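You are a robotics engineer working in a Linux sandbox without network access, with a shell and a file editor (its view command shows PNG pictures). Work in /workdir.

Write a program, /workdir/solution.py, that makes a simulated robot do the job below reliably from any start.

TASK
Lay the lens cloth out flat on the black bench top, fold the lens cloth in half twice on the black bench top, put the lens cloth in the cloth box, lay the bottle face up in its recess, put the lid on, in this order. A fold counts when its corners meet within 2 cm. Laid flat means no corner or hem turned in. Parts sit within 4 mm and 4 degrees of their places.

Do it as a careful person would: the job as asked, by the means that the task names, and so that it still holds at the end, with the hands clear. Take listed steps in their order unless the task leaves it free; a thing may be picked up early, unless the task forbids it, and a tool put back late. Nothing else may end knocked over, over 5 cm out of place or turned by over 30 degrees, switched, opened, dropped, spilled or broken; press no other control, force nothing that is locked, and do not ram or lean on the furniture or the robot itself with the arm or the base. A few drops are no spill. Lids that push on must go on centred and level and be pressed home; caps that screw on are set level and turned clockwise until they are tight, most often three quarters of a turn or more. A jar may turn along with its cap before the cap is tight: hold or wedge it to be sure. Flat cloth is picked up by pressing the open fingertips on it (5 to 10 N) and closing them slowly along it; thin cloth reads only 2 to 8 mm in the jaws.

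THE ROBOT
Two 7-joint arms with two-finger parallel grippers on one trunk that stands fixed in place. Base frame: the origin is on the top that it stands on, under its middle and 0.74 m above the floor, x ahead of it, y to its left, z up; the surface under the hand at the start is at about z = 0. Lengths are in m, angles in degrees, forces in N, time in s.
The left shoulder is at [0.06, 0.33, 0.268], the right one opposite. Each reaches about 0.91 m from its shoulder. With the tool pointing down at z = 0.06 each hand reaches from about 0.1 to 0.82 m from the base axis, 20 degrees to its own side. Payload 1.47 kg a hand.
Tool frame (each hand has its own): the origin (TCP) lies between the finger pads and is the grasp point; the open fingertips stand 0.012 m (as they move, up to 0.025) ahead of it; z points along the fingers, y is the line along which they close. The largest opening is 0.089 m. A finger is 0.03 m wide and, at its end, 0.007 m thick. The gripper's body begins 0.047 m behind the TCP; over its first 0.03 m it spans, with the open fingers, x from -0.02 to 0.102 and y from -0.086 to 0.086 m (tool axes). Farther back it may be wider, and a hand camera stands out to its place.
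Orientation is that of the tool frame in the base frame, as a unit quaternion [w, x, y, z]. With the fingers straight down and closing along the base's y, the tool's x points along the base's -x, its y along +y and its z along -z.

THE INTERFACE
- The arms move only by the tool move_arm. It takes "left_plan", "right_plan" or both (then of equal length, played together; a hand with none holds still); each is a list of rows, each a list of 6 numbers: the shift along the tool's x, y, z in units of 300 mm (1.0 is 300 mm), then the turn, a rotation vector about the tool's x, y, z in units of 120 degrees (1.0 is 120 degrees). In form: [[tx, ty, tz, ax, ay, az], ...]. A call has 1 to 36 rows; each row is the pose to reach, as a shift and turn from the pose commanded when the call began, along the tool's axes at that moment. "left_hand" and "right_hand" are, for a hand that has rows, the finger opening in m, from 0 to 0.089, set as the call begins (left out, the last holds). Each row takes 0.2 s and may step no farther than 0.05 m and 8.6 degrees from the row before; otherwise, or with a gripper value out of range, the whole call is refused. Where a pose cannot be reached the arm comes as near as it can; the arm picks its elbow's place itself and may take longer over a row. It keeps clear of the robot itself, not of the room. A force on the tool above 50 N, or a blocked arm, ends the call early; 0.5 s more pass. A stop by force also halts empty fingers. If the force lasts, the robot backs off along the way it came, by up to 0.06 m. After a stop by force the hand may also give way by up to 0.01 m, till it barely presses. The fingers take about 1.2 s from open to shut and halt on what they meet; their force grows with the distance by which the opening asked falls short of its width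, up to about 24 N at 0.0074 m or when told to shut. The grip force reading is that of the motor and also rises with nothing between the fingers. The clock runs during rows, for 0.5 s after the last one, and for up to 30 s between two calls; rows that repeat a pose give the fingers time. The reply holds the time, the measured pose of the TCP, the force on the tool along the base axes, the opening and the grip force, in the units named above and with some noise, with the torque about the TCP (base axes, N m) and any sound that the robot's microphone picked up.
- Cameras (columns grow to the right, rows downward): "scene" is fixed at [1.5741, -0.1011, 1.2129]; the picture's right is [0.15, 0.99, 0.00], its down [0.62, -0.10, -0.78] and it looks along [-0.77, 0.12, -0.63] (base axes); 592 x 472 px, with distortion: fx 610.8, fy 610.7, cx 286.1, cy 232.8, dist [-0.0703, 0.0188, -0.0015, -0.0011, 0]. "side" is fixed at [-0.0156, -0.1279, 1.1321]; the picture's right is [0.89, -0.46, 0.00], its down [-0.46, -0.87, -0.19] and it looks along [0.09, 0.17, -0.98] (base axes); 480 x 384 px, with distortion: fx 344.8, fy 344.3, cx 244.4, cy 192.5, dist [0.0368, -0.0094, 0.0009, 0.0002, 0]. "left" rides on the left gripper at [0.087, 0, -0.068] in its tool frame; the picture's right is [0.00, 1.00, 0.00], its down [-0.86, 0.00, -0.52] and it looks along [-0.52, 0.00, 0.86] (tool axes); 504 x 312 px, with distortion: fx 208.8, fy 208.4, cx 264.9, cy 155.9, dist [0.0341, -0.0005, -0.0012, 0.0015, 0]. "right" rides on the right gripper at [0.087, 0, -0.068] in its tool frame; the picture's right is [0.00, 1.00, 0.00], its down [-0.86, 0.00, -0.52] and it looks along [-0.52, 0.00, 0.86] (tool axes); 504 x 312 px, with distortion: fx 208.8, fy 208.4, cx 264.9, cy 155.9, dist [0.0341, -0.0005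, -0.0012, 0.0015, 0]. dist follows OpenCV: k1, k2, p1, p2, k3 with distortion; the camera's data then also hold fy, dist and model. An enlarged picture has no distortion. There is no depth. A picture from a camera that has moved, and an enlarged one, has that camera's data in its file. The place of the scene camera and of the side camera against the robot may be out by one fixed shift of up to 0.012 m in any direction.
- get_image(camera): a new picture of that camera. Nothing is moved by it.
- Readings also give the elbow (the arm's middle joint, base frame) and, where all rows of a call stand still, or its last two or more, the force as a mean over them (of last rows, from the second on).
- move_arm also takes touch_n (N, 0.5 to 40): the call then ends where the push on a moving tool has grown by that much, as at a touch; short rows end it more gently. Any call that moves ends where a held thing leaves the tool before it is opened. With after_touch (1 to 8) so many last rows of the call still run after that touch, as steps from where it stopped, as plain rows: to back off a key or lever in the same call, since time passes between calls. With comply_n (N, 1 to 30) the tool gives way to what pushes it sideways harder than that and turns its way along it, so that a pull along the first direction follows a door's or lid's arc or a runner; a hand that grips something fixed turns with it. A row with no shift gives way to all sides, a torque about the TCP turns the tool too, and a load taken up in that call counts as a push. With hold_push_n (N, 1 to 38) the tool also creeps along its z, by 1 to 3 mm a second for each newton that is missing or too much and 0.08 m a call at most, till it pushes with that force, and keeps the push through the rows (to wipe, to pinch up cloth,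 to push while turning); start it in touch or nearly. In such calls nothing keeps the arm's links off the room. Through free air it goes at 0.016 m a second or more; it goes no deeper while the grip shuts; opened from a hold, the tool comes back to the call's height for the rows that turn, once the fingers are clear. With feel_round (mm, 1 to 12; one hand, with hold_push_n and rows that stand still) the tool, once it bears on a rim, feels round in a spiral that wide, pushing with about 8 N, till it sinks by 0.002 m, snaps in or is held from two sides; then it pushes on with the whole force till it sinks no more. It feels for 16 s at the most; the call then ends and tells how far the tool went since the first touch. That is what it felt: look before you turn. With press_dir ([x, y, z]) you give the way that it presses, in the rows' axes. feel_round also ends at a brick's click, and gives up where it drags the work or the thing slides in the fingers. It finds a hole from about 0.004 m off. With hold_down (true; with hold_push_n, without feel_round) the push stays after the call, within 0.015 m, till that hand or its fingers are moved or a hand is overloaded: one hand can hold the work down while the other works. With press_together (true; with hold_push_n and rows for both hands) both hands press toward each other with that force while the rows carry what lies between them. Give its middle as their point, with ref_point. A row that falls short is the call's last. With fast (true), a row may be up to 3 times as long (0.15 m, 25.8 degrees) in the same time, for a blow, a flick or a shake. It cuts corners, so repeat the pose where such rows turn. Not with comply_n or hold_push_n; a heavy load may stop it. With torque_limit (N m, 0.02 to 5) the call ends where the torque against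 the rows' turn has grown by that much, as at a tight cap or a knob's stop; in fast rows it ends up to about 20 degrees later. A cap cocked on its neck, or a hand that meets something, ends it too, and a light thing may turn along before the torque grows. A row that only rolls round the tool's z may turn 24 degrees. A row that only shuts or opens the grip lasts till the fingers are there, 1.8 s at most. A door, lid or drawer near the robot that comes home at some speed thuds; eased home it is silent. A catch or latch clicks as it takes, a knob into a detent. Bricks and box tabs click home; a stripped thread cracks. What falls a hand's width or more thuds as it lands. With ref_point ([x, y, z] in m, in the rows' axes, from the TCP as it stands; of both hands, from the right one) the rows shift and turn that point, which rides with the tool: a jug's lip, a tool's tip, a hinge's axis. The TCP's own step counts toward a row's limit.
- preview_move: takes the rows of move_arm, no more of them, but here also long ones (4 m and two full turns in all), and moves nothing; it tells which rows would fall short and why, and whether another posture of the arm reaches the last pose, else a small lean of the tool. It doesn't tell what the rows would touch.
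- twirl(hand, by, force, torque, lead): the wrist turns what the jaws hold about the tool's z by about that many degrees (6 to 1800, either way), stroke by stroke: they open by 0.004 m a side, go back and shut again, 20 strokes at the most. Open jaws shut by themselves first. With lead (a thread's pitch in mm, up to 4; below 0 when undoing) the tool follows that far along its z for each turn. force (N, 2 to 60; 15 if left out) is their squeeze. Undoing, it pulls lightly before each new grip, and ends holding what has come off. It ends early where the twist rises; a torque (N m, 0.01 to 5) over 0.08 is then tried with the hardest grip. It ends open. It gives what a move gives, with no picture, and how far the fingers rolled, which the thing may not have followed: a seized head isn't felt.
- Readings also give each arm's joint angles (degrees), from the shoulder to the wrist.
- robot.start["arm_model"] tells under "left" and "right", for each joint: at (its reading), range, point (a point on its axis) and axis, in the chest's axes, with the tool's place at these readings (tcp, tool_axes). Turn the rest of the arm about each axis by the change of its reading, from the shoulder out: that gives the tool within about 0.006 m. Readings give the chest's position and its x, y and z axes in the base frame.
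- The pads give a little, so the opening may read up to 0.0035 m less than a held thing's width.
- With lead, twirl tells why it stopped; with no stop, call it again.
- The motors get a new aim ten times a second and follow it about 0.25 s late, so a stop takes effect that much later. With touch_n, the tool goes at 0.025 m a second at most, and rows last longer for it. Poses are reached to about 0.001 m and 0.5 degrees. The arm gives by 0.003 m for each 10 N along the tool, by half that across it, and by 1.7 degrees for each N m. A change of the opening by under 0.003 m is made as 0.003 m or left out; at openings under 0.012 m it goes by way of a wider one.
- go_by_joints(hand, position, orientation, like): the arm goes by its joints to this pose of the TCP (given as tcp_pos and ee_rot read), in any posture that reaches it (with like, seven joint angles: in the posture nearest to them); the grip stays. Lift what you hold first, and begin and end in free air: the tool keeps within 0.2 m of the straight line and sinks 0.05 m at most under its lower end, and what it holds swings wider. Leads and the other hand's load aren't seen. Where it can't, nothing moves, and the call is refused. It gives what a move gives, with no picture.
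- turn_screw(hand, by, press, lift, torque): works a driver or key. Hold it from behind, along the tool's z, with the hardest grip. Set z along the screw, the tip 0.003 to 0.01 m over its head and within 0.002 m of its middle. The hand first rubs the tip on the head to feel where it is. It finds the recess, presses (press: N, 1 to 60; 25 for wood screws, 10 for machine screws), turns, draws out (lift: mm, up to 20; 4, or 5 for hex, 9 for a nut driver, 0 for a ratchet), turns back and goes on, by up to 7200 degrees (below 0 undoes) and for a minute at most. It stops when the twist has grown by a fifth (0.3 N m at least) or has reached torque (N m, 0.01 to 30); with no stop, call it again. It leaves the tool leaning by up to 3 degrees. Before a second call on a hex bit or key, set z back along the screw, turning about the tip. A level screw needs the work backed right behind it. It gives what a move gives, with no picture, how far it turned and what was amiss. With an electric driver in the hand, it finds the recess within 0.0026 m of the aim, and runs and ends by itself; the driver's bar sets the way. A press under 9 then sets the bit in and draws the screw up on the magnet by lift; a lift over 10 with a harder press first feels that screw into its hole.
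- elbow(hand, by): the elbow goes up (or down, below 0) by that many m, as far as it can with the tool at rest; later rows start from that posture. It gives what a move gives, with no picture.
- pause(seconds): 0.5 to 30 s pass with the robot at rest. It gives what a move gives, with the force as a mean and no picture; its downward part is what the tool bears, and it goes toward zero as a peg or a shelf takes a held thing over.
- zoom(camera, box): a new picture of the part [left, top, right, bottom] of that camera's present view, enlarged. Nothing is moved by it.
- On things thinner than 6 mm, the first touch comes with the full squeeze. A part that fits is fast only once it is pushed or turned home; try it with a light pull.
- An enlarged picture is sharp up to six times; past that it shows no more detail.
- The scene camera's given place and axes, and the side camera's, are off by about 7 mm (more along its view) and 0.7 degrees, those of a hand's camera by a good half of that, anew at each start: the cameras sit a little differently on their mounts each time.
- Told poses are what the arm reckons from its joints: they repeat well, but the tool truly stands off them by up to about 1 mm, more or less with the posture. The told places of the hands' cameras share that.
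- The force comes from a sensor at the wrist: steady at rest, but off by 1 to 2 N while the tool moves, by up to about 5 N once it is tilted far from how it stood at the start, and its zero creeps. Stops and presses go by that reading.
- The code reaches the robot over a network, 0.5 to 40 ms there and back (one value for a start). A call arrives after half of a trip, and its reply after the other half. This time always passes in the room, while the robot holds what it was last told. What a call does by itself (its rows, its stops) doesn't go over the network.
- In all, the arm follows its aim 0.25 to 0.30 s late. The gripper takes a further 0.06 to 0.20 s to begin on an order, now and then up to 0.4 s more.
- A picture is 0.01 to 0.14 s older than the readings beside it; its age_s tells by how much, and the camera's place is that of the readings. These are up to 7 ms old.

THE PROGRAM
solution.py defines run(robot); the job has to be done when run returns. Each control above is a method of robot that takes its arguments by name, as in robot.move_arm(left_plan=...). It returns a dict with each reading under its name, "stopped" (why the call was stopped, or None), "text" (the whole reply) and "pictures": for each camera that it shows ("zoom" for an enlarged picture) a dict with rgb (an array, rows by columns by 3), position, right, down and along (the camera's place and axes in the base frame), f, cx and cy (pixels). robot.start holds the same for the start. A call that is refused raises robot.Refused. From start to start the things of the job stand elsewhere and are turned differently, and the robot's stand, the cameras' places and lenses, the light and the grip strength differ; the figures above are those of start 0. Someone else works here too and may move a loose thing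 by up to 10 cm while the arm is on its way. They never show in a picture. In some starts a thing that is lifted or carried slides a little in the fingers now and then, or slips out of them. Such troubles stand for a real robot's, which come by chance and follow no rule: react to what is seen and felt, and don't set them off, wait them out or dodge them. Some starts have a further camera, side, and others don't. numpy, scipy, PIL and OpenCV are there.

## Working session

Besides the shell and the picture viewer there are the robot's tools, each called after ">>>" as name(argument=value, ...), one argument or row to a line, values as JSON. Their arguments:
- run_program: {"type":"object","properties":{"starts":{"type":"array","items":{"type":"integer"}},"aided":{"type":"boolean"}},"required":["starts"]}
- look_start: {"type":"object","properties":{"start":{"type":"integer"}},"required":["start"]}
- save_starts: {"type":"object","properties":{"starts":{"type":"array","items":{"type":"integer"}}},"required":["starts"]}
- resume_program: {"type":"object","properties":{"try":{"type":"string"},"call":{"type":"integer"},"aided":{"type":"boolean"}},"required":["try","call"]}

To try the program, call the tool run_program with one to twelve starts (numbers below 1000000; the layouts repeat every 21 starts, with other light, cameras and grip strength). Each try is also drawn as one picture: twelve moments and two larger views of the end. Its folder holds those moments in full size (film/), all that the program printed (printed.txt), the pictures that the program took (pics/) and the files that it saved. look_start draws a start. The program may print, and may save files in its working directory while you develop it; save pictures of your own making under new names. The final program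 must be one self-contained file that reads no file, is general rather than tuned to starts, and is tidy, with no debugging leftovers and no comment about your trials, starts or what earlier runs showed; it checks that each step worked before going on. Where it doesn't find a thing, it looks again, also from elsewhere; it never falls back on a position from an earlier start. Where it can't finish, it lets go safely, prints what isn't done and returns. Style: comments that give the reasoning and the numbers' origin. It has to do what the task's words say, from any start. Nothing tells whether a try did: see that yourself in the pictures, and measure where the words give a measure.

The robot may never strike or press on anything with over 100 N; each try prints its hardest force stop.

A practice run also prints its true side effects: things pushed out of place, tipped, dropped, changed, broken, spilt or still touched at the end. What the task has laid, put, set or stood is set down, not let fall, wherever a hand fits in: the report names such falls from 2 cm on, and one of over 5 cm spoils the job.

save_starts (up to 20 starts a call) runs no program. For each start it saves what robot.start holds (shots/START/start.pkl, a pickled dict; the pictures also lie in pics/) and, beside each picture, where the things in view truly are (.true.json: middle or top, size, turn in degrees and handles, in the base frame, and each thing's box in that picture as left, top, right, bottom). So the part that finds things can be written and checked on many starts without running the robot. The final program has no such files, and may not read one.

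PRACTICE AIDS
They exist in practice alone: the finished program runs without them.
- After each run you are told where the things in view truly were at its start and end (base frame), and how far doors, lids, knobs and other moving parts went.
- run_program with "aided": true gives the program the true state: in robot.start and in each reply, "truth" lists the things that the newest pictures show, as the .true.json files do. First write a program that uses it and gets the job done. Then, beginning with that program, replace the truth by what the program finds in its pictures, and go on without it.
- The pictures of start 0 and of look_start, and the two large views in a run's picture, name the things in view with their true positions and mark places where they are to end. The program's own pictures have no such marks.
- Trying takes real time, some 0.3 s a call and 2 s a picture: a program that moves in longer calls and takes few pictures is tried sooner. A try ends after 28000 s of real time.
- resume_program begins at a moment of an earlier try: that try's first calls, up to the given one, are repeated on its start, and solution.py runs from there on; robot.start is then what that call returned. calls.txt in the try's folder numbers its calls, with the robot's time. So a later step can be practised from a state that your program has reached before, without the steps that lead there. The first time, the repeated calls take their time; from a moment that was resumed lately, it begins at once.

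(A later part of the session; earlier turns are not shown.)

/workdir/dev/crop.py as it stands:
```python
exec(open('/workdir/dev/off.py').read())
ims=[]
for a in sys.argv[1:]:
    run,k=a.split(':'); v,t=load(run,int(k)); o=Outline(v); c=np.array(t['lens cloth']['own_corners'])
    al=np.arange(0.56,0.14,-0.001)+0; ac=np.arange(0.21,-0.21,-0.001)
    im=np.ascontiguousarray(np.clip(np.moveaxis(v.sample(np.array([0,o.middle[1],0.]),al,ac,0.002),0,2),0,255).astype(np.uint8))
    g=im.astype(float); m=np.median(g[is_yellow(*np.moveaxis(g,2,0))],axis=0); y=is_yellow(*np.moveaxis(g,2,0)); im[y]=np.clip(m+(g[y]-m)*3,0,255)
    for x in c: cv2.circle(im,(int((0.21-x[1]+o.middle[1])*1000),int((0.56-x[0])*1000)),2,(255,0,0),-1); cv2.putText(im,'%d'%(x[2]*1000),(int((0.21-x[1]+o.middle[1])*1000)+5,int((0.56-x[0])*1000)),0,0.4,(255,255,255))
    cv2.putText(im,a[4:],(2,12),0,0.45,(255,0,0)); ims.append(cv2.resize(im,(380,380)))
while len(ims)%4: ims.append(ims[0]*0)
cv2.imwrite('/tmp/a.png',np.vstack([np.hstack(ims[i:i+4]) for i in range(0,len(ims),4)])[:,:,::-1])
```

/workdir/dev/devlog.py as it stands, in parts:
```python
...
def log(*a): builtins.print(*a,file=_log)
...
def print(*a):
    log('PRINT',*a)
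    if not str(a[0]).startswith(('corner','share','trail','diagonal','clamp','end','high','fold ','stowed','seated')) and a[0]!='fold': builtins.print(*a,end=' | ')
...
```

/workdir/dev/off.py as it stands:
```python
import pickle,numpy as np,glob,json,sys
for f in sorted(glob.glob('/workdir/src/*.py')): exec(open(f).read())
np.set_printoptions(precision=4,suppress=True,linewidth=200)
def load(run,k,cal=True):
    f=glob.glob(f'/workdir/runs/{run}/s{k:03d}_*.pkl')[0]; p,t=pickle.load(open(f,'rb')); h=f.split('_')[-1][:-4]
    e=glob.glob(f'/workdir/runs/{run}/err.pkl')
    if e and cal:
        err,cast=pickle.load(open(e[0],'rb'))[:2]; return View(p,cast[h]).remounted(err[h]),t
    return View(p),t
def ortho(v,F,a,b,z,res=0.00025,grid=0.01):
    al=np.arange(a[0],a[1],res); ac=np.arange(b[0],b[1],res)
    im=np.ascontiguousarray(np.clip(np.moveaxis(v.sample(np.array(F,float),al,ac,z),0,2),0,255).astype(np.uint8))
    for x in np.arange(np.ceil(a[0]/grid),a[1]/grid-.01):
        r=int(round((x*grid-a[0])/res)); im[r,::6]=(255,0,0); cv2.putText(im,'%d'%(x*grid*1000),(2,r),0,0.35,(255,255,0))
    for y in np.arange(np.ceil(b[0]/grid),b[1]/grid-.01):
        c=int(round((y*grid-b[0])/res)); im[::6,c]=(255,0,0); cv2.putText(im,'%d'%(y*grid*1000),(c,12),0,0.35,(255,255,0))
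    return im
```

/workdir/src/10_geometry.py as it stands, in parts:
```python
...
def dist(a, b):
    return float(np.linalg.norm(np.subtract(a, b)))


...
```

View /tmp/a.png

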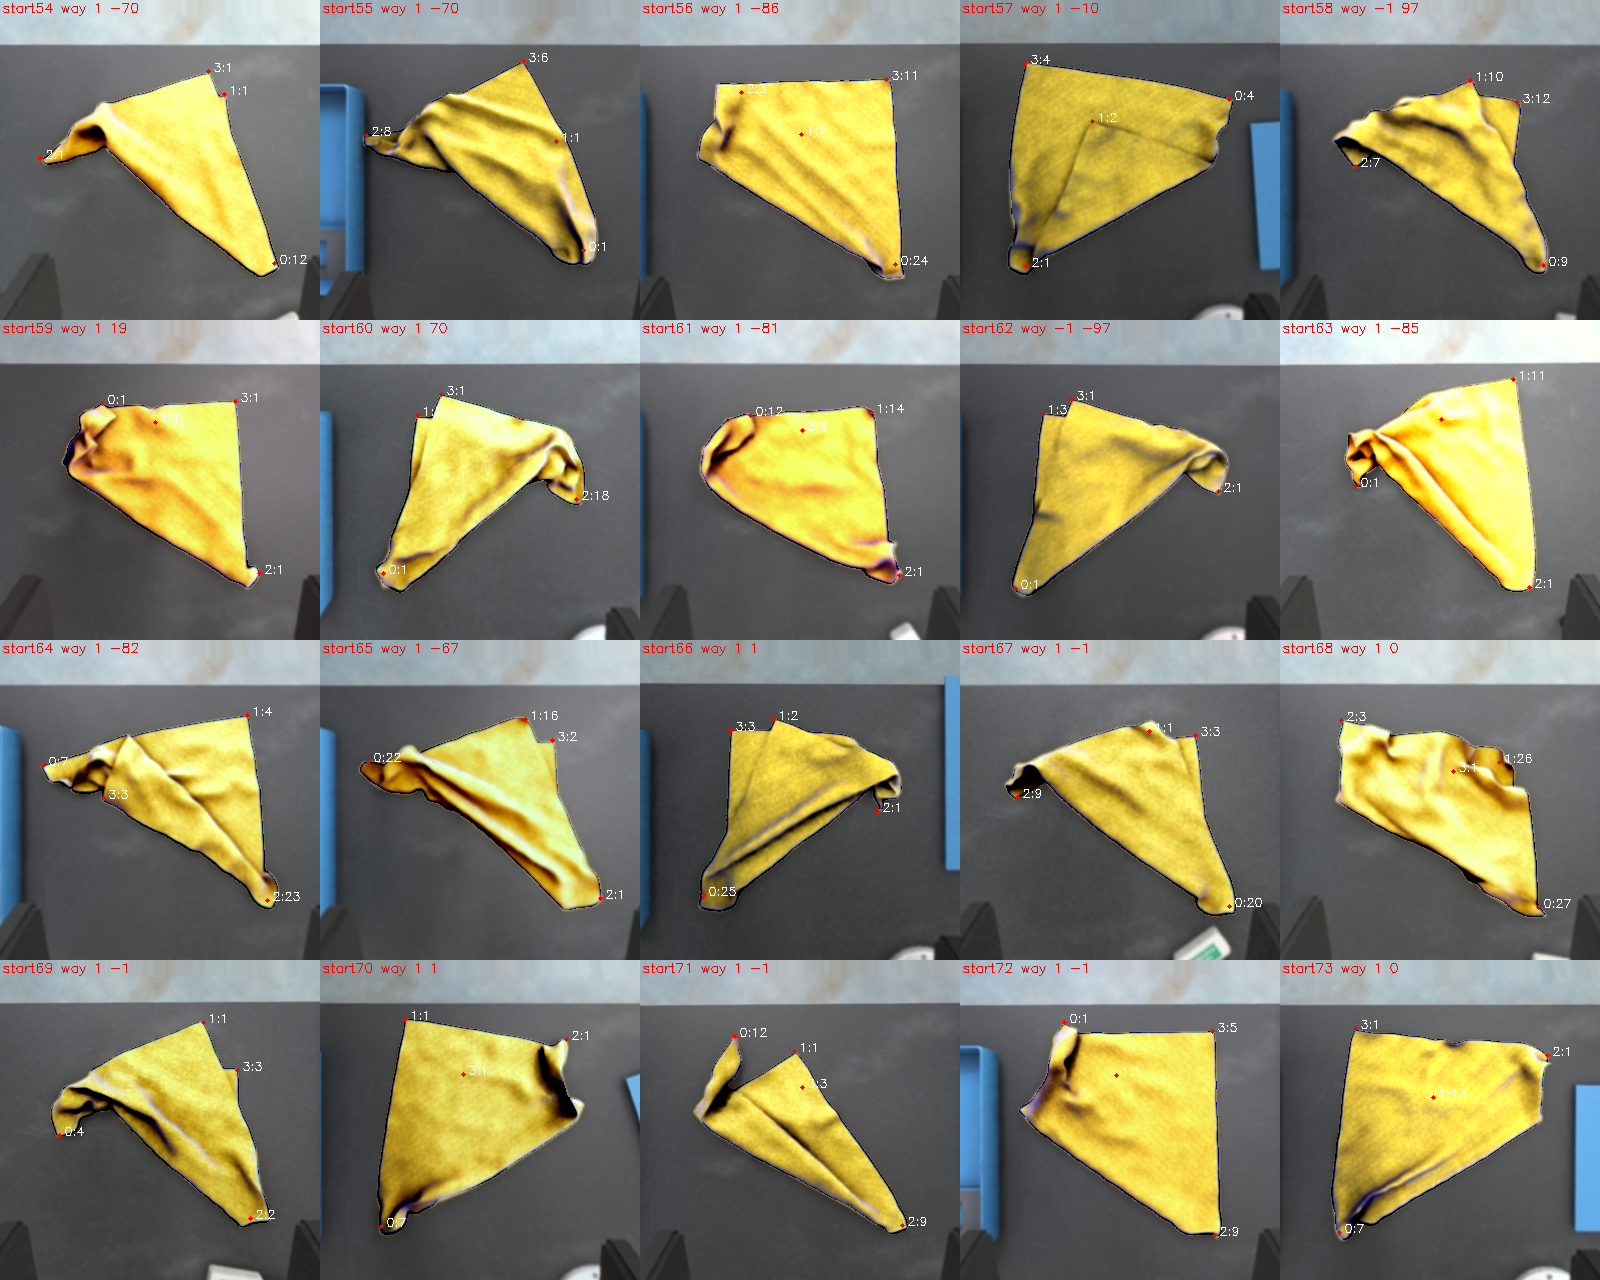

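```bash
cd /workdir && awk '/^\[#21[89] /{p=1} /^\[#259 /{p=0} p' runs/063_start77/log.txt | grep -v "^PRINT" | cut -c1-170 | awk 'NR<=6 || NR>44' | sed 's/ j \[.*//' | tail -75; python3 dev/crop.py 063_start77:157 063_start77:218; ls runs/063_start77 | head -30
```

```text
[#218 345s real 803] zoom {'camera': 'right', 'box': [140, 0, 389, 246]}
   cloth [[0.284, 0.159, 0.001], [0.427, 0.046, 0.018], [0.36, -0.195, 0.001], [0.4, -0.13, 0.001]] 0.49 top 0.025
STATE 218 0.49
[#219 348s real 807] go_by_joints {}
     right [ 0.42  -0.45   0.26   0.    -0.115  0.115] F [0.3, -0.1, -0.4] w 0.0887 0.0
BEGIN spread 219
[#238 376s real 881] move_arm {'right_plan': 1, 'hold_push_n': 8, 'right_hand': 0.014}
     right [ 0.385 -0.108  0.028 63.343  0.023 -0.255] F [-1.0, 1.6, 6.3] w 0.0139 0.7
[#239 381s real 895] move_arm {'right_plan': 1, 'hold_push_n': 8, 'right_hand': 0.0}
     right [ 0.386 -0.108  0.027 63.695 -0.111 -0.473] F [-1.5, 1.5, 7.7] w 0.0029 12.2
[#240 382s real 897] move_arm {'right_plan': 1}
     right [ 0.384 -0.11   0.045 63.756  0.024 -0.255] F [-0.4, 1.3, -0.4] w 0.0029 12.0
[#241 385s real 906] move_arm {'left_plan': 9, 'right_plan': 9}
     left [  0.398   0.115   0.345 -44.667   2.424  -0.129] F [-0.2, -0.3, -0.2] w 0.002 28.3
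     right [ 0.398 -0.113  0.345 44.922  2.592  0.328] F [0.4, -0.2, -0.5] w 0.0029 11.7
[#242 386s real 909] move_arm {'left_plan': 3, 'right_plan': 3}
     left [  0.398   0.115   0.344 -44.667   2.424  -0.129] F [-0.3, -0.3, 0.1] w 0.002 27.8
     right [ 0.397 -0.115  0.345 45.539  2.168  0.164] F [0.4, -0.3, -0.5] w 0.0029 11.7
[#243 387s real 912] move_arm {'left_plan': 3, 'right_plan': 3}
     left [  0.397   0.119   0.345 -44.667   2.424  -0.129] F [0.2, -0.1, 0.0] w 0.002 27.9
     right [ 0.398 -0.12   0.346 45.434  2.346 -0.261] F [0.4, -0.1, -0.7] w 0.0029 11.7
[#244 389s real 917] move_arm {'left_plan': 3, 'right_plan': 3}
     left [  0.398   0.125   0.344 -45.072   2.284   0.418] F [-0.1, 0.0, 0.2] w 0.002 27.8
     right [ 0.397 -0.126  0.344 45.434  2.697  0.384] F [0.3, 0.0, -0.8] w 0.0029 11.1
[#245 390s real 921] move_arm {'left_plan': 3, 'right_plan': 3}
     left [  0.398   0.131   0.345 -44.561   2.469  -0.021] F [-0.2, -0.2, -0.1] w 0.002 28.2
     right [ 0.397 -0.13   0.345 45.434  2.24  -0.305] F [0.5, -0.3, -0.4] w 0.0029 11.8
[#246 391s real 925] move_arm {'left_plan': 3, 'right_plan': 3}
     left [  0.398   0.135   0.345 -44.561   2.469  -0.021] F [-0.3, -0.5, 0.1] w 0.002 28.2
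     right [ 0.398 -0.135  0.345 45.434  2.39  -0.366] F [0.4, -0.2, -0.6] w 0.0029 11.5
[#247 392s real 928] move_arm {'left_plan': 3, 'right_plan': 3}
     left [  0.397   0.139   0.345 -44.816   2.407   0.124] F [-0.4, -3.3, 0.2] w 0.002 27.5
     right [ 0.397 -0.139  0.345 45.69   2.575  0.089] F [0.3, 2.7, -0.7] w 0.0029 11.6
[#248 396s real 938] move_arm {'left_plan': 14, 'right_plan': 14}
     left [  0.173   0.136   0.335 -44.834  41.98   -0.582] F [0.0, -0.4, 0.0] w 0.002 27.2
     right [ 0.172 -0.135  0.334 45.221 41.879  0.047] F [-0.6, 0.6, -1.6] w 0.0029 11.7
[#249 400s real 951] move_arm {'left_plan': 17, 'right_plan': 17}
     left [  0.541   0.135   0.029 -44.561   0.024   0.362] F [-0.1, -1.1, 0.3] w 0.002 27.5
     right [ 0.543 -0.138  0.03  45.284  0.167  0.194] F [0.2, 0.4, -0.7] w 0.0029 11.7
[#250 401s real 955] move_arm {'left_plan': 1, 'right_plan': 1, 'left_hand': 0.04, 'right_hand': 0.04}
     left [  0.541   0.135   0.029 -44.561  -0.082   0.405] F [-0.3, 0.0, 0.5] w 0.04 0.1
     right [ 0.543 -0.138  0.03  45.284  0.062  0.15 ] F [0.2, -0.4, -0.3] w 0.0397 0.1
[#251 402s real 958] move_arm {'left_plan': 1, 'right_plan': 1, 'fast': True}
     left [  0.542   0.135   0.12  -44.561  -0.082   0.405] F [0.1, 0.4, 0.4] w 0.04 0.1
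     right [ 0.542 -0.137  0.118 45.284  0.062  0.15 ] F [0.3, -0.6, -0.4] w 0.0397 0.0
[#252 405s real 962] go_by_joints {}
     left [ 0.42   0.449  0.26   0.    -0.     0.115] F [-0.1, -0.3, 0.3] w 0.04 0.0
[#253 408s real 966] go_by_joints {}
     right [  0.317   0.      0.349   0.    -17.945  -0.115] F [0.7, -0.6, 0.1] w 0.0397 0.1
[#254 410s real 967] move_arm {'right_plan': 1, 'right_hand': 0.089}
     right [  0.317   0.      0.348   0.    -17.945  -0.115] F [0.7, -0.6, 0.1] w 0.0887 0.2
[#255 410s real 967] zoom {'camera': 'right', 'box': [140, 0, 389, 247]}
   cloth [[0.507, -0.2, -0.739], [0.631, -0.194, -0.739], [0.693, 0.074, -0.731], [0.616, -0.031, -0.708]] 0.42 top -0.679
[#256 412s real 969] go_by_joints {}
     right [ 0.42  -0.45   0.26   0.115 -0.114 -0.115] F [0.4, -0.5, -0.6] w 0.0887 0.3
[#257 414s real 972] go_by_joints {}
     left [ 0.391  0.359  0.372  0.    -0.     0.115] F [-0.5, 0.0, 0.5] w 0.04 0.1
[#258 416s real 973] move_arm {'left_plan': 1, 'left_hand': 0.089}
     left [ 0.391  0.36   0.372  0.    -0.     0.115] F [-0.3, 0.0, 0.3] w 0.0887 0.1
calls.txt
err.pkl
film
film.png
log.txt
pics
printed.txt
s006_left.pkl
s006_left.png
s008_left.pkl
s008_left.png
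s010_left.pkl
s010_left.png
s012_left.pkl
s012_left.png
s014_left.pkl
s014_left.png
s017_right.pkl
s017_right.png
s019_right.pkl
s019_right.png
s021_right.pkl
s021_right.png
s023_right.pkl
s023_right.png
s025_right.pkl
s025_right.png
s027_right.pkl
s027_right.png
s030_right.pkl
```

View /tmp/a.png

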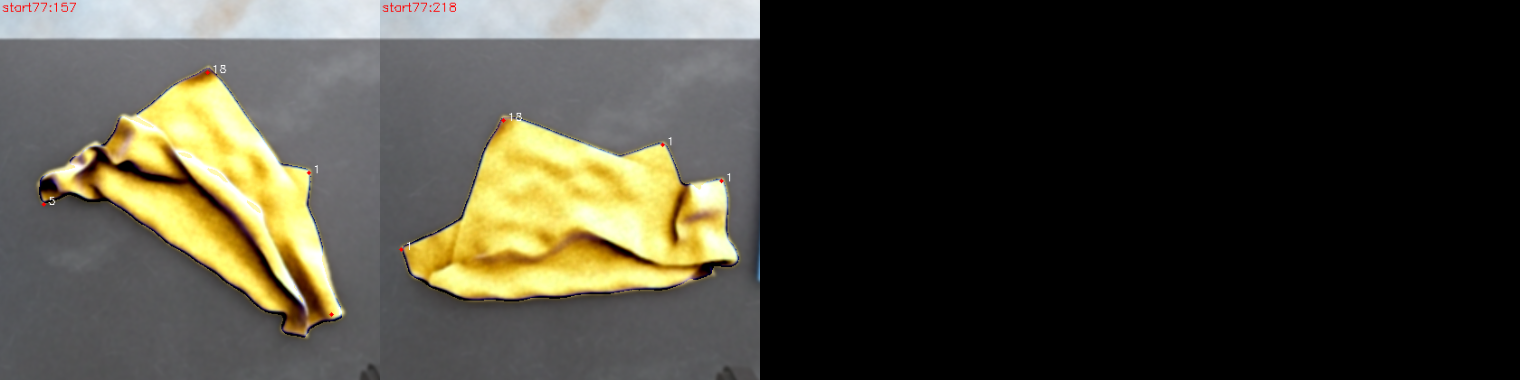

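```bash
cd /workdir && ls shots | head -30 | tr '\n' ' '; python3 - <<'E'
import pickle,glob,numpy as np
np.set_printoptions(precision=2,suppress=True)
for f in sorted(glob.glob('shots/*/start.pkl'),key=lambda s:int(s.split('/')[1]))[:24]:
    s=pickle.load(open(f,'rb')); p=s['pictures']['scene']; print(f.split('/')[1],np.array(p['position']),np.array(p['along']),round(p['f']),p['rgb'].shape,'side' in s['pictures'])
E
```

```text
0 1 10 11 12 13 14 15 16 17 18 19 2 20 3 4 5 6 7 8 9 0 [ 1.57 -0.1   1.21] [-0.77  0.12 -0.63] 611 (472, 592, 3) True
1 [0.95 0.14 0.83] [-0.69 -0.19 -0.7 ] 448 (472, 592, 3) True
2 [0.84 0.24 0.92] [-0.56 -0.26 -0.79] 461 (472, 592, 3) True
3 [ 0.94 -0.44  0.81] [-0.7   0.15 -0.7 ] 433 (472, 592, 3) True
4 [ 1.02 -0.26  1.16] [-0.56  0.27 -0.79] 611 (472, 592, 3) True
5 [ 1.04 -0.21  0.73] [-0.79  0.12 -0.6 ] 465 (472, 592, 3) True
6 [1.71 0.49 1.  ] [-0.84 -0.2  -0.5 ] 611 (472, 592, 3) True
7 [ 1.   -1.25  1.39] [-0.44  0.52 -0.73] 611 (472, 592, 3) True
8 [ 1.44 -0.26  1.28] [-0.73  0.16 -0.67] 611 (472, 592, 3) True
9 [ 0.64 -0.8   0.84] [-0.47  0.51 -0.72] 457 (472, 592, 3) True
10 [ 0.55 -1.07  1.09] [-0.3   0.59 -0.75] 548 (472, 592, 3) True
11 [ 0.94 -0.13  0.82] [-0.66  0.2  -0.72] 478 (472, 592, 3) True
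12 [0.94 0.23 0.78] [-0.74 -0.09 -0.67] 447 (472, 592, 3) True
13 [ 0.98 -0.47  0.79] [-0.72  0.2  -0.67] 408 (472, 592, 3) True
14 [1.09 0.55 1.  ] [-0.61 -0.43 -0.66] 611 (472, 592, 3) True
15 [ 0.89 -0.42  0.81] [-0.7   0.15 -0.7 ] 414 (472, 592, 3) True
16 [ 0.87 -0.32  0.75] [-0.62  0.37 -0.7 ] 474 (472, 592, 3) True
17 [1.14 0.   1.02] [-0.72  0.11 -0.69] 611 (472, 592, 3) True
18 [ 0.47 -0.96  0.88] [-0.29  0.55 -0.79] 375 (472, 592, 3) True
19 [0.92 0.05 0.84] [-0.7  -0.08 -0.71] 434 (472, 592, 3) True
20 [ 1.08 -0.54  0.69] [-0.78  0.22 -0.58] 471 (472, 592, 3) True
```

```bash
cd /workdir && n=$(grep -n "BEGIN tease" runs/063_start72/log.txt | tail -1 | cut -d: -f1); sed -n "$((n-8)),$((n+34))p" runs/063_start72/log.txt | cut -c1-260; for r in runs/06[023]_start*; do grep -m1 "PRINT share" $r/log.txt | cut -d' ' -f3; done | sort | tr '\n' ' '
```

```text
BEGIN tend 773
[#774 1370s real 2951] go_by_joints {}
     right [  0.12   -0.14    0.12  -49.761 -12.087  11.946] F [-0.5, 0.3, 0.1] w 0.0885 0.1 j [61, -44, 27, 169, 5, 61, 126]
[#775 1370s real 2951] zoom {'camera': 'right', 'box': [184, 42, 344, 202]}
   cloth [[0.18, 0.142, 0.001], [0.484, 0.102, 0.019], [0.465, -0.197, 0.007], [0.166, -0.162, 0.011]] 0.99 top 0.019
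PRINT corner [ 0.152 -0.172] 18 9
[#776 1374s real 2956] go_by_joints {}
     right [ 0.419 -0.451  0.26  -0.229  0.229  0.114] F [-0.5, 0.5, -0.2] w 0.0885 0.0 j [-15, -18, -2, 130, -1, 68, -17]
BEGIN tease 776
[#777 1377s real 2960] go_by_joints {}
     left [  0.163  -0.161   0.12  -50.158  -0.104   0.049] F [-0.1, 0.2, -1.0] w 0.0696 0.1 j [75, 13, 2, 118, -1, 47, 28]
[#778 1379s real 2963] move_arm {'left_plan': 6, 'left_hand': 0.0}
     left [  0.164  -0.162   0.046 -49.646   0.256   0.008] F [-0.2, 0.0, -0.9] w 0.0 22.4 j [75, 22, 3, 120, -1, 37, 29]
[#779 1380s real 2966] move_arm {'left_plan': 1, 'touch_n': 2}
     left [  0.164  -0.161   0.03  -50.055  -0.104   0.048] F [-0.4, 0.1, -1.2] w 0.0 22.4 j [75, 23, 2, 121, -2, 34, 29]
[#780 1382s real 2970] move_arm {'left_plan': 7, 'touch_n': 2}
     left [  0.163  -0.163   0.027 -50.055  -0.104   0.048] F [-0.4, 0.3, -0.1] w 0.0 23.1 j [75, 24, 2, 121, -2, 34, 29]
   !! ["stopped in row 6 (left hand): the force on the tool changed by as much as was asked; the commanded pose now lies on the row's line, as far along as the tool got"]
[#781 1383s real 2973] move_arm {'left_plan': 2, 'hold_push_n': 4, 'left_hand': 0.0}
     left [  0.164  -0.162   0.026 -50.055  -0.159   0.201] F [-1.2, 0.6, 4.4] w 0.0 22.4 j [75, 24, 2, 121, -2, 34, 29]
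[#782 1384s real 2977] move_arm {'left_plan': 3, 'hold_push_n': 4}
     left [  0.151  -0.173   0.026 -50.055  -0.256  -0.007] F [0.6, 0.8, 3.7] w 0.0 22.5 j [76, 25, 3, 119, -2, 35, 31]
[#783 1385s real 2979] move_arm {'left_plan': 3}
     left [  0.15   -0.172   0.072 -50.055  -0.208   0.097] F [-0.1, 0.3, -1.0] w 0.0 22.6 j [76, 20, 3, 118, -2, 41, 31]
   !! ['left hand out of reach, approached as far as the arm can: row 2 (row 2: the arm would meet the other arm; short by 0.014 m and 0.0 degrees)']
[#784 1386s real 2981] move_arm {'left_plan': 1, 'left_hand': 0.03}
     left [  0.15   -0.172   0.072 -50.055  -0.104   0.048] F [-0.1, 0.3, -1.1] w 0.03 0.1 j [76, 20, 3, 118, -2, 41, 31]
[#785 1387s real 2983] move_arm {'left_plan': 4}
     left [  0.15   -0.172   0.072 -50.055  -0.104   0.048] F [-0.2, 0.2, -1.2] w 0.03 0.2 j [76, 20, 3, 118, -2, 41, 31]
   !! ['left hand out of reach, approached as far as the arm can: row 1 (row 1: the arm would meet the other arm; short by 0.015 m and 0.0 degrees)']
PRINT laying the cloth flat: the left hand fell short of its goal
[#786 1388s real 2984] move_arm {'left_plan': 4}
     left [  0.15   -0.172   0.072 -50.055  -0.104   0.048] F [-0.2, 0.2, -1.1] w 0.03 0.0 j [76, 20, 3, 118, -2, 41, 31]
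   !! ['left hand out of reach, approached as far as the arm can: row 1 (row 1: the arm would meet the other arm; short by 0.015 m and 0.0 degrees)']
PRINT clearing the left hand: the left hand fell short of its goal
[#787 1388s real 2985] move_arm {'left_plan': 4}
     left [  0.15   -0.172   0.072 -50.055  -0.104   0.048] F [-0.1, 0.2, -1.1] w 0.03 0.0 j [76, 20, 3, 118, -2, 41, 31]
   !! ['left hand out of reach, approached as far as the arm can: row 1 (row 1: the arm would meet the other arm; short by 0.015 m and 0.0 degrees)']
PRINT clearing the left hand: the left hand fell short of its goal
[#788 1389s real 2986] move_arm {'left_plan': 1, 'fast': True}
     left [  0.15   -0.172   0.072 -50.055  -0.104   0.048] F [-0.1, 0.3, -1.0] w 0.03 0.1 j [76, 20, 3, 118, -2, 41, 31]
   !! ['left hand out of reach, approached as far as the arm can: row 1 (row 1: the arm would meet the other arm; short by 0.028 m and 0.0 degrees)']
PRINT looking for the cloth: the left hand fell short of its goal
0.16 0.16 0.16 0.16 0.17 0.17 0.17 0.17 0.17 0.17 0.18 0.18 0.18 0.18 0.18 0.18 0.18 0.18 0.18 0.18 0.18 0.18 0.19 0.19 0.19 0.19 0.19 0.20 0.20 0.20 0.21 0.21 0.21 0.21 0.24 0.24 
```

```bash
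cd /workdir && cat > dev/t49.py <<'E'
exec(open('/workdir/dev/off.py').read())
import re
for run in sorted(sum([glob.glob('runs/%s_start*'%a) for a in sys.argv[1:]],[])):
    prev={}; out=''
    L=open(run+'/log.txt').read().split('\n'); marks=[(int(l.split()[2]),l.split()[1]) for l in L if l.startswith('BEGIN')]
    for f in sorted(glob.glob(run+'/s*.pkl'),key=lambda f:int(re.search(r'/s(\d+)_',f).group(1))):
        k=int(re.search(r'/s(\d+)_',f).group(1)); t=pickle.load(open(f,'rb'))[1]
        for n in t:
            if 'box' in n and 'lid' not in n:
                c=np.array(t[n]['centre'])
                if n in prev and dist(c,prev[n][0])>0.004: out+=' %s moved %s #%d-%d in %s;'%(n,((c-prev[n][0])*1e3).round(),prev[n][1],k,[m for j,m in marks if j<k][-1:])
                prev[n]=(c,k)
    print(run[9:],out,[round(float(l.split()[2])*1e3,1) for l in L if l.startswith('PRINT high')])
E
python3 dev/t49.py 060 062 063
```

```text
start42  []
start43  [-6.0, -0.3, -6.0, -0.3]
start44  cloth box moved [1. 4. 0.] #365-381 in ['close_box']; [-6.0, -0.5, -6.0, 1.2]
start45  []
start46  []
start47  cloth box moved [5. 2. 0.] #376-419 in ['close_box']; [-6.0, -6.0, 8.0, 7.2, 19.4, 6.8, 6.6, 19.9, 6.9, 19.3, 6.9, -6.0, 6.6, 10.3, 10.4, 2.8, 6.5, 2.1, 8.0, 5.6, 9.5]
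start48  []
start49  [-6.0, 0.0, -6.0, 0.5]
start50  []
start51  [-6.0, -0.3, -6.0, -0.0]
start52  []
start53  [-6.0, -6.0, 12.4, 12.6, 11.9, 0.3, -6.0, -0.2]
start54  [-6.0, -6.0, 0.4, -6.0, 0.1]
start55  [-6.0, 0.0, -6.0, -0.0]
start56  []
start57  []
start58  []
start59  []
start60  []
start61  []
start62  [-6.0, -6.0, -0.0, -6.0, 0.0]
start63  [-6.0, 0.2, -6.0, 0.1]
start64  [-6.0, -0.2, -6.0, 0.4]
start65  [-6.0, -6.0, 0.2, -6.0, 5.8, 7.4, 7.6, 0.9]
start66  []
start67  []
start68  [-6.0, 0.3, -6.0, 6.5, 8.6, 10.0, 6.0, 6.1, 5.6, 4.8, 4.8, 8.2, -6.0, 1.7]
start69  cloth box moved [  3. 141.   0.] #315-330 in ['pack_bottle']; [-6.0, -4.9, -6.0, -0.1]
start70  [-6.0, -0.1, -6.0, -6.0, 0.7]
start71  [-6.0, 0.5, -6.0, 0.2]
start72  []
start73  [-6.0, -6.0, -6.0, 0.2]
start74  []
start75  [-6.0, -0.3]
start76  [-6.0, -0.1, -6.0, -0.1]
start77  []
```

```bash
cd /workdir && awk '/^\[#313 /{p=1} /^\[#332 /{p=0} p' runs/063_start69/log.txt | cut -c1-150 | sed 's/ j \[.*//' | grep -v "cloth"; cat runs/063_start69/printed.txt | tail -3 | cut -c1-600; python3 - <<'E'
import pickle,glob
for k in (313,315,330):
    for f in glob.glob('/workdir/runs/063_start69/s%03d_*.pkl'%k):
        t=pickle.load(open(f,'rb'))[1]; print(k,{n:(v['centre'],v.get('turn')) for n,v in t.items() if n in('cloth box',) or 'bottle' in n or 'lid' in n})
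E
```

```text
[#313 537s real 1116] zoom {'camera': 'left', 'box': [141, 0, 387, 245]}
[#314 539s real 1118] go_by_joints {}
     left [  0.317   0.028   0.149 -49.089 -12.252  11.914] F [0.5, 0.1, -0.1] w 0.0888 0.0
[#315 539s real 1119] zoom {'camera': 'left', 'box': [188, 46, 341, 199]}
PRINT high -0.006
[#316 542s real 1122] go_by_joints {}
     left [  0.347  -0.002   0.12  -90.162   0.081  -0.243] F [0.3, -0.2, 0.0] w 0.0888 0.1
[#317 543s real 1123] move_arm {'left_plan': 5, 'left_hand': 0.064}
     left [  0.347  -0.      0.08  -90.081  -0.162   0.324] F [0.3, -0.4, -0.1] w 0.064 0.1
[#318 546s real 1125] move_arm {'left_plan': 2, 'touch_n': 6}
     left [  0.347  -0.002   0.033 -90.081   0.162  -0.324] F [0.3, -0.3, 0.3] w 0.064 0.1
[#319 547s real 1127] move_arm {'left_plan': 1, 'left_hand': 0.0}
     left [  0.347  -0.002   0.033 -90.081   0.162  -0.324] F [0.5, -0.2, 0.5] w 0.034 27.9
[#320 549s real 1128] move_arm {'left_plan': 5}
     left [  0.37    0.02    0.094 -85.788  -0.078  -0.084] F [0.1, -0.4, -0.6] w 0.034 27.2
[#321 553s real 1136] move_arm {'left_plan': 20}
     left [  0.205   0.53    0.094 -89.918   8.685  11.462] F [0.5, 0.0, -0.8] w 0.034 28.2
[#322 554s real 1137] elbow {'by': 0.1}
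     left [  0.205   0.53    0.094 -90.082   8.783  11.368] F [0.4, -0.1, -0.6] w 0.034 27.7
   !! ['left hand out of reach, approached as far as the arm can: row 1']
[#323 556s real 1140] move_arm {'left_plan': 2}
     left [  0.206   0.53    0.059 -90.081  -0.081   0.405] F [0.1, -0.4, -0.7] w 0.034 27.6
[#324 558s real 1142] move_arm {'left_plan': 1, 'touch_n': 5}
     left [  0.205   0.531   0.033 -90.081   0.162  -0.   ] F [0.2, -0.4, 0.7] w 0.034 27.6
   !! ["stopped in row 1 (left hand): the force on the tool changed by as much as was asked; the commanded pose now lies on the row's line, as far alo
PRINT high -0.0049
[#325 559s real 1143] move_arm {'left_plan': 1, 'left_hand': 0.041}
     left [  0.205   0.53    0.033 -90.081   0.162  -0.   ] F [0.3, -0.3, 0.2] w 0.0412 0.0
[#326 560s real 1143] move_arm {'left_plan': 1}
     left [  0.204   0.531   0.053 -90.      0.162  -0.   ] F [0.5, -0.5, 0.0] w 0.0412 0.0
[#327 561s real 1144] move_arm {'left_plan': 2}
     left [  0.205   0.53    0.135 -90.489   7.268   9.955] F [0.2, -0.2, -0.2] w 0.0412 0.2
[#328 563s real 1146] go_by_joints {}
     left [  0.178   0.548   0.162   9.125 -12.006   6.07 ] F [0.6, 0.0, 0.1] w 0.0412 0.0
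[#329 565s real 1147] move_arm {'left_plan': 1, 'left_hand': 0.089}
     left [  0.178   0.548   0.162   9.01  -11.992   5.968] F [0.3, 0.0, 0.1] w 0.0888 0.0
[#330 565s real 1147] zoom {'camera': 'left', 'box': [191, 49, 338, 196]}
PRINT seated [  -0.       0.001 -179.99 ] -0.004419333313231769
BEGIN close_box 330
[#331 566s real 1149] go_by_joints {}
     left [ 0.421  0.448  0.261 -0.229 -0.001 -0.344] F [0.3, -0.6, 0.1] w 0.0888 0.0
moving the lid: the lid is not in the fingers | unfurl#76 way 1 -1 | spread#138 draw#173 draw#182 tend#194 first_fold#202 TRUE miss 0.009 | second_fold#227 TRUE miss 0.013 | stow#264 TRUE miss 0.013 | pack_bottle#293 close_box#330 DONE 370 628.5 | 
313 {'cleaner bottle': ([0.347, -0.001, 0.014], None), 'box lid': ([0.385, -0.348, 0.019], None), 'cloth box': ([0.305, 0.53, 0.025], None)}
315 {'cleaner bottle': ([0.347, -0.001, 0.014], None), 'box lid': ([0.385, -0.348, 0.019], None), 'cloth box': ([0.305, 0.53, 0.025], None)}
330 {'cleaner bottle': ([0.205, 0.532, 0.014], None), 'box lid': ([0.385, -0.348, 0.019], None), 'cloth box': ([0.308, 0.671, 0.025], None)}
```

```bash
cd /workdir && ls runs/063_start69/film; python3 - <<'E'
import cv2,glob,numpy as np,pickle
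fs=[glob.glob('/workdir/runs/063_start69/s%03d_*.png'%k)[0] for k in (313,330)]
fs+=sorted(glob.glob('/workdir/runs/063_start69/film/*'))[-4:]
print(fs)
ims=[cv2.resize(cv2.imread(f),(560,450)) for f in fs]
cv2.imwrite('/tmp/a.png',np.vstack([np.hstack(ims[:3]),np.hstack(ims[3:])]))
for k in (315,330):
    t=pickle.load(open(glob.glob('/workdir/runs/063_start69/s%03d_*.pkl'%k)[0],'rb'))[1]; print(t['cloth box'],t['cleaner bottle'])
E
```

```text
00_0s.png
01_24s.png
02_58s.png
03_84s.png
04_109s.png
05_155s.png
06_194s.png
07_268s.png
08_335s.png
09_415s.png
10_574s.png
11_629s.png
['/workdir/runs/063_start69/s313_left.png', '/workdir/runs/063_start69/s330_left.png', '/workdir/runs/063_start69/film/08_335s.png', '/workdir/runs/063_start69/film/09_415s.png', '/workdir/runs/063_start69/film/10_574s.png', '/workdir/runs/063_start69/film/11_629s.png']
{'name': 'cloth box', 'centre': [0.305, 0.53, 0.025], 'size': [0.21, 0.28, 0.05], 'yaw': 90.0, 'tilt': 0, 'foot_top_z': [0.0, 0.05]} {'name': 'cleaner bottle', 'centre': [0.347, -0.001, 0.014], 'size': [0.108, 0.034, 0.028], 'yaw': -90.0, 'tilt': 0, 'foot_top_z': [0.0, 0.028]}
{'name': 'cloth box', 'centre': [0.308, 0.671, 0.025], 'size': [0.21, 0.28, 0.05], 'yaw': 74.0, 'tilt': 0, 'foot_top_z': [0.0, 0.05]} {'name': 'cleaner bottle', 'centre': [0.205, 0.532, 0.014], 'size': [0.108, 0.034, 0.028], 'yaw': -90.0, 'tilt': 0, 'foot_top_z': [0.0, 0.028]}
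```

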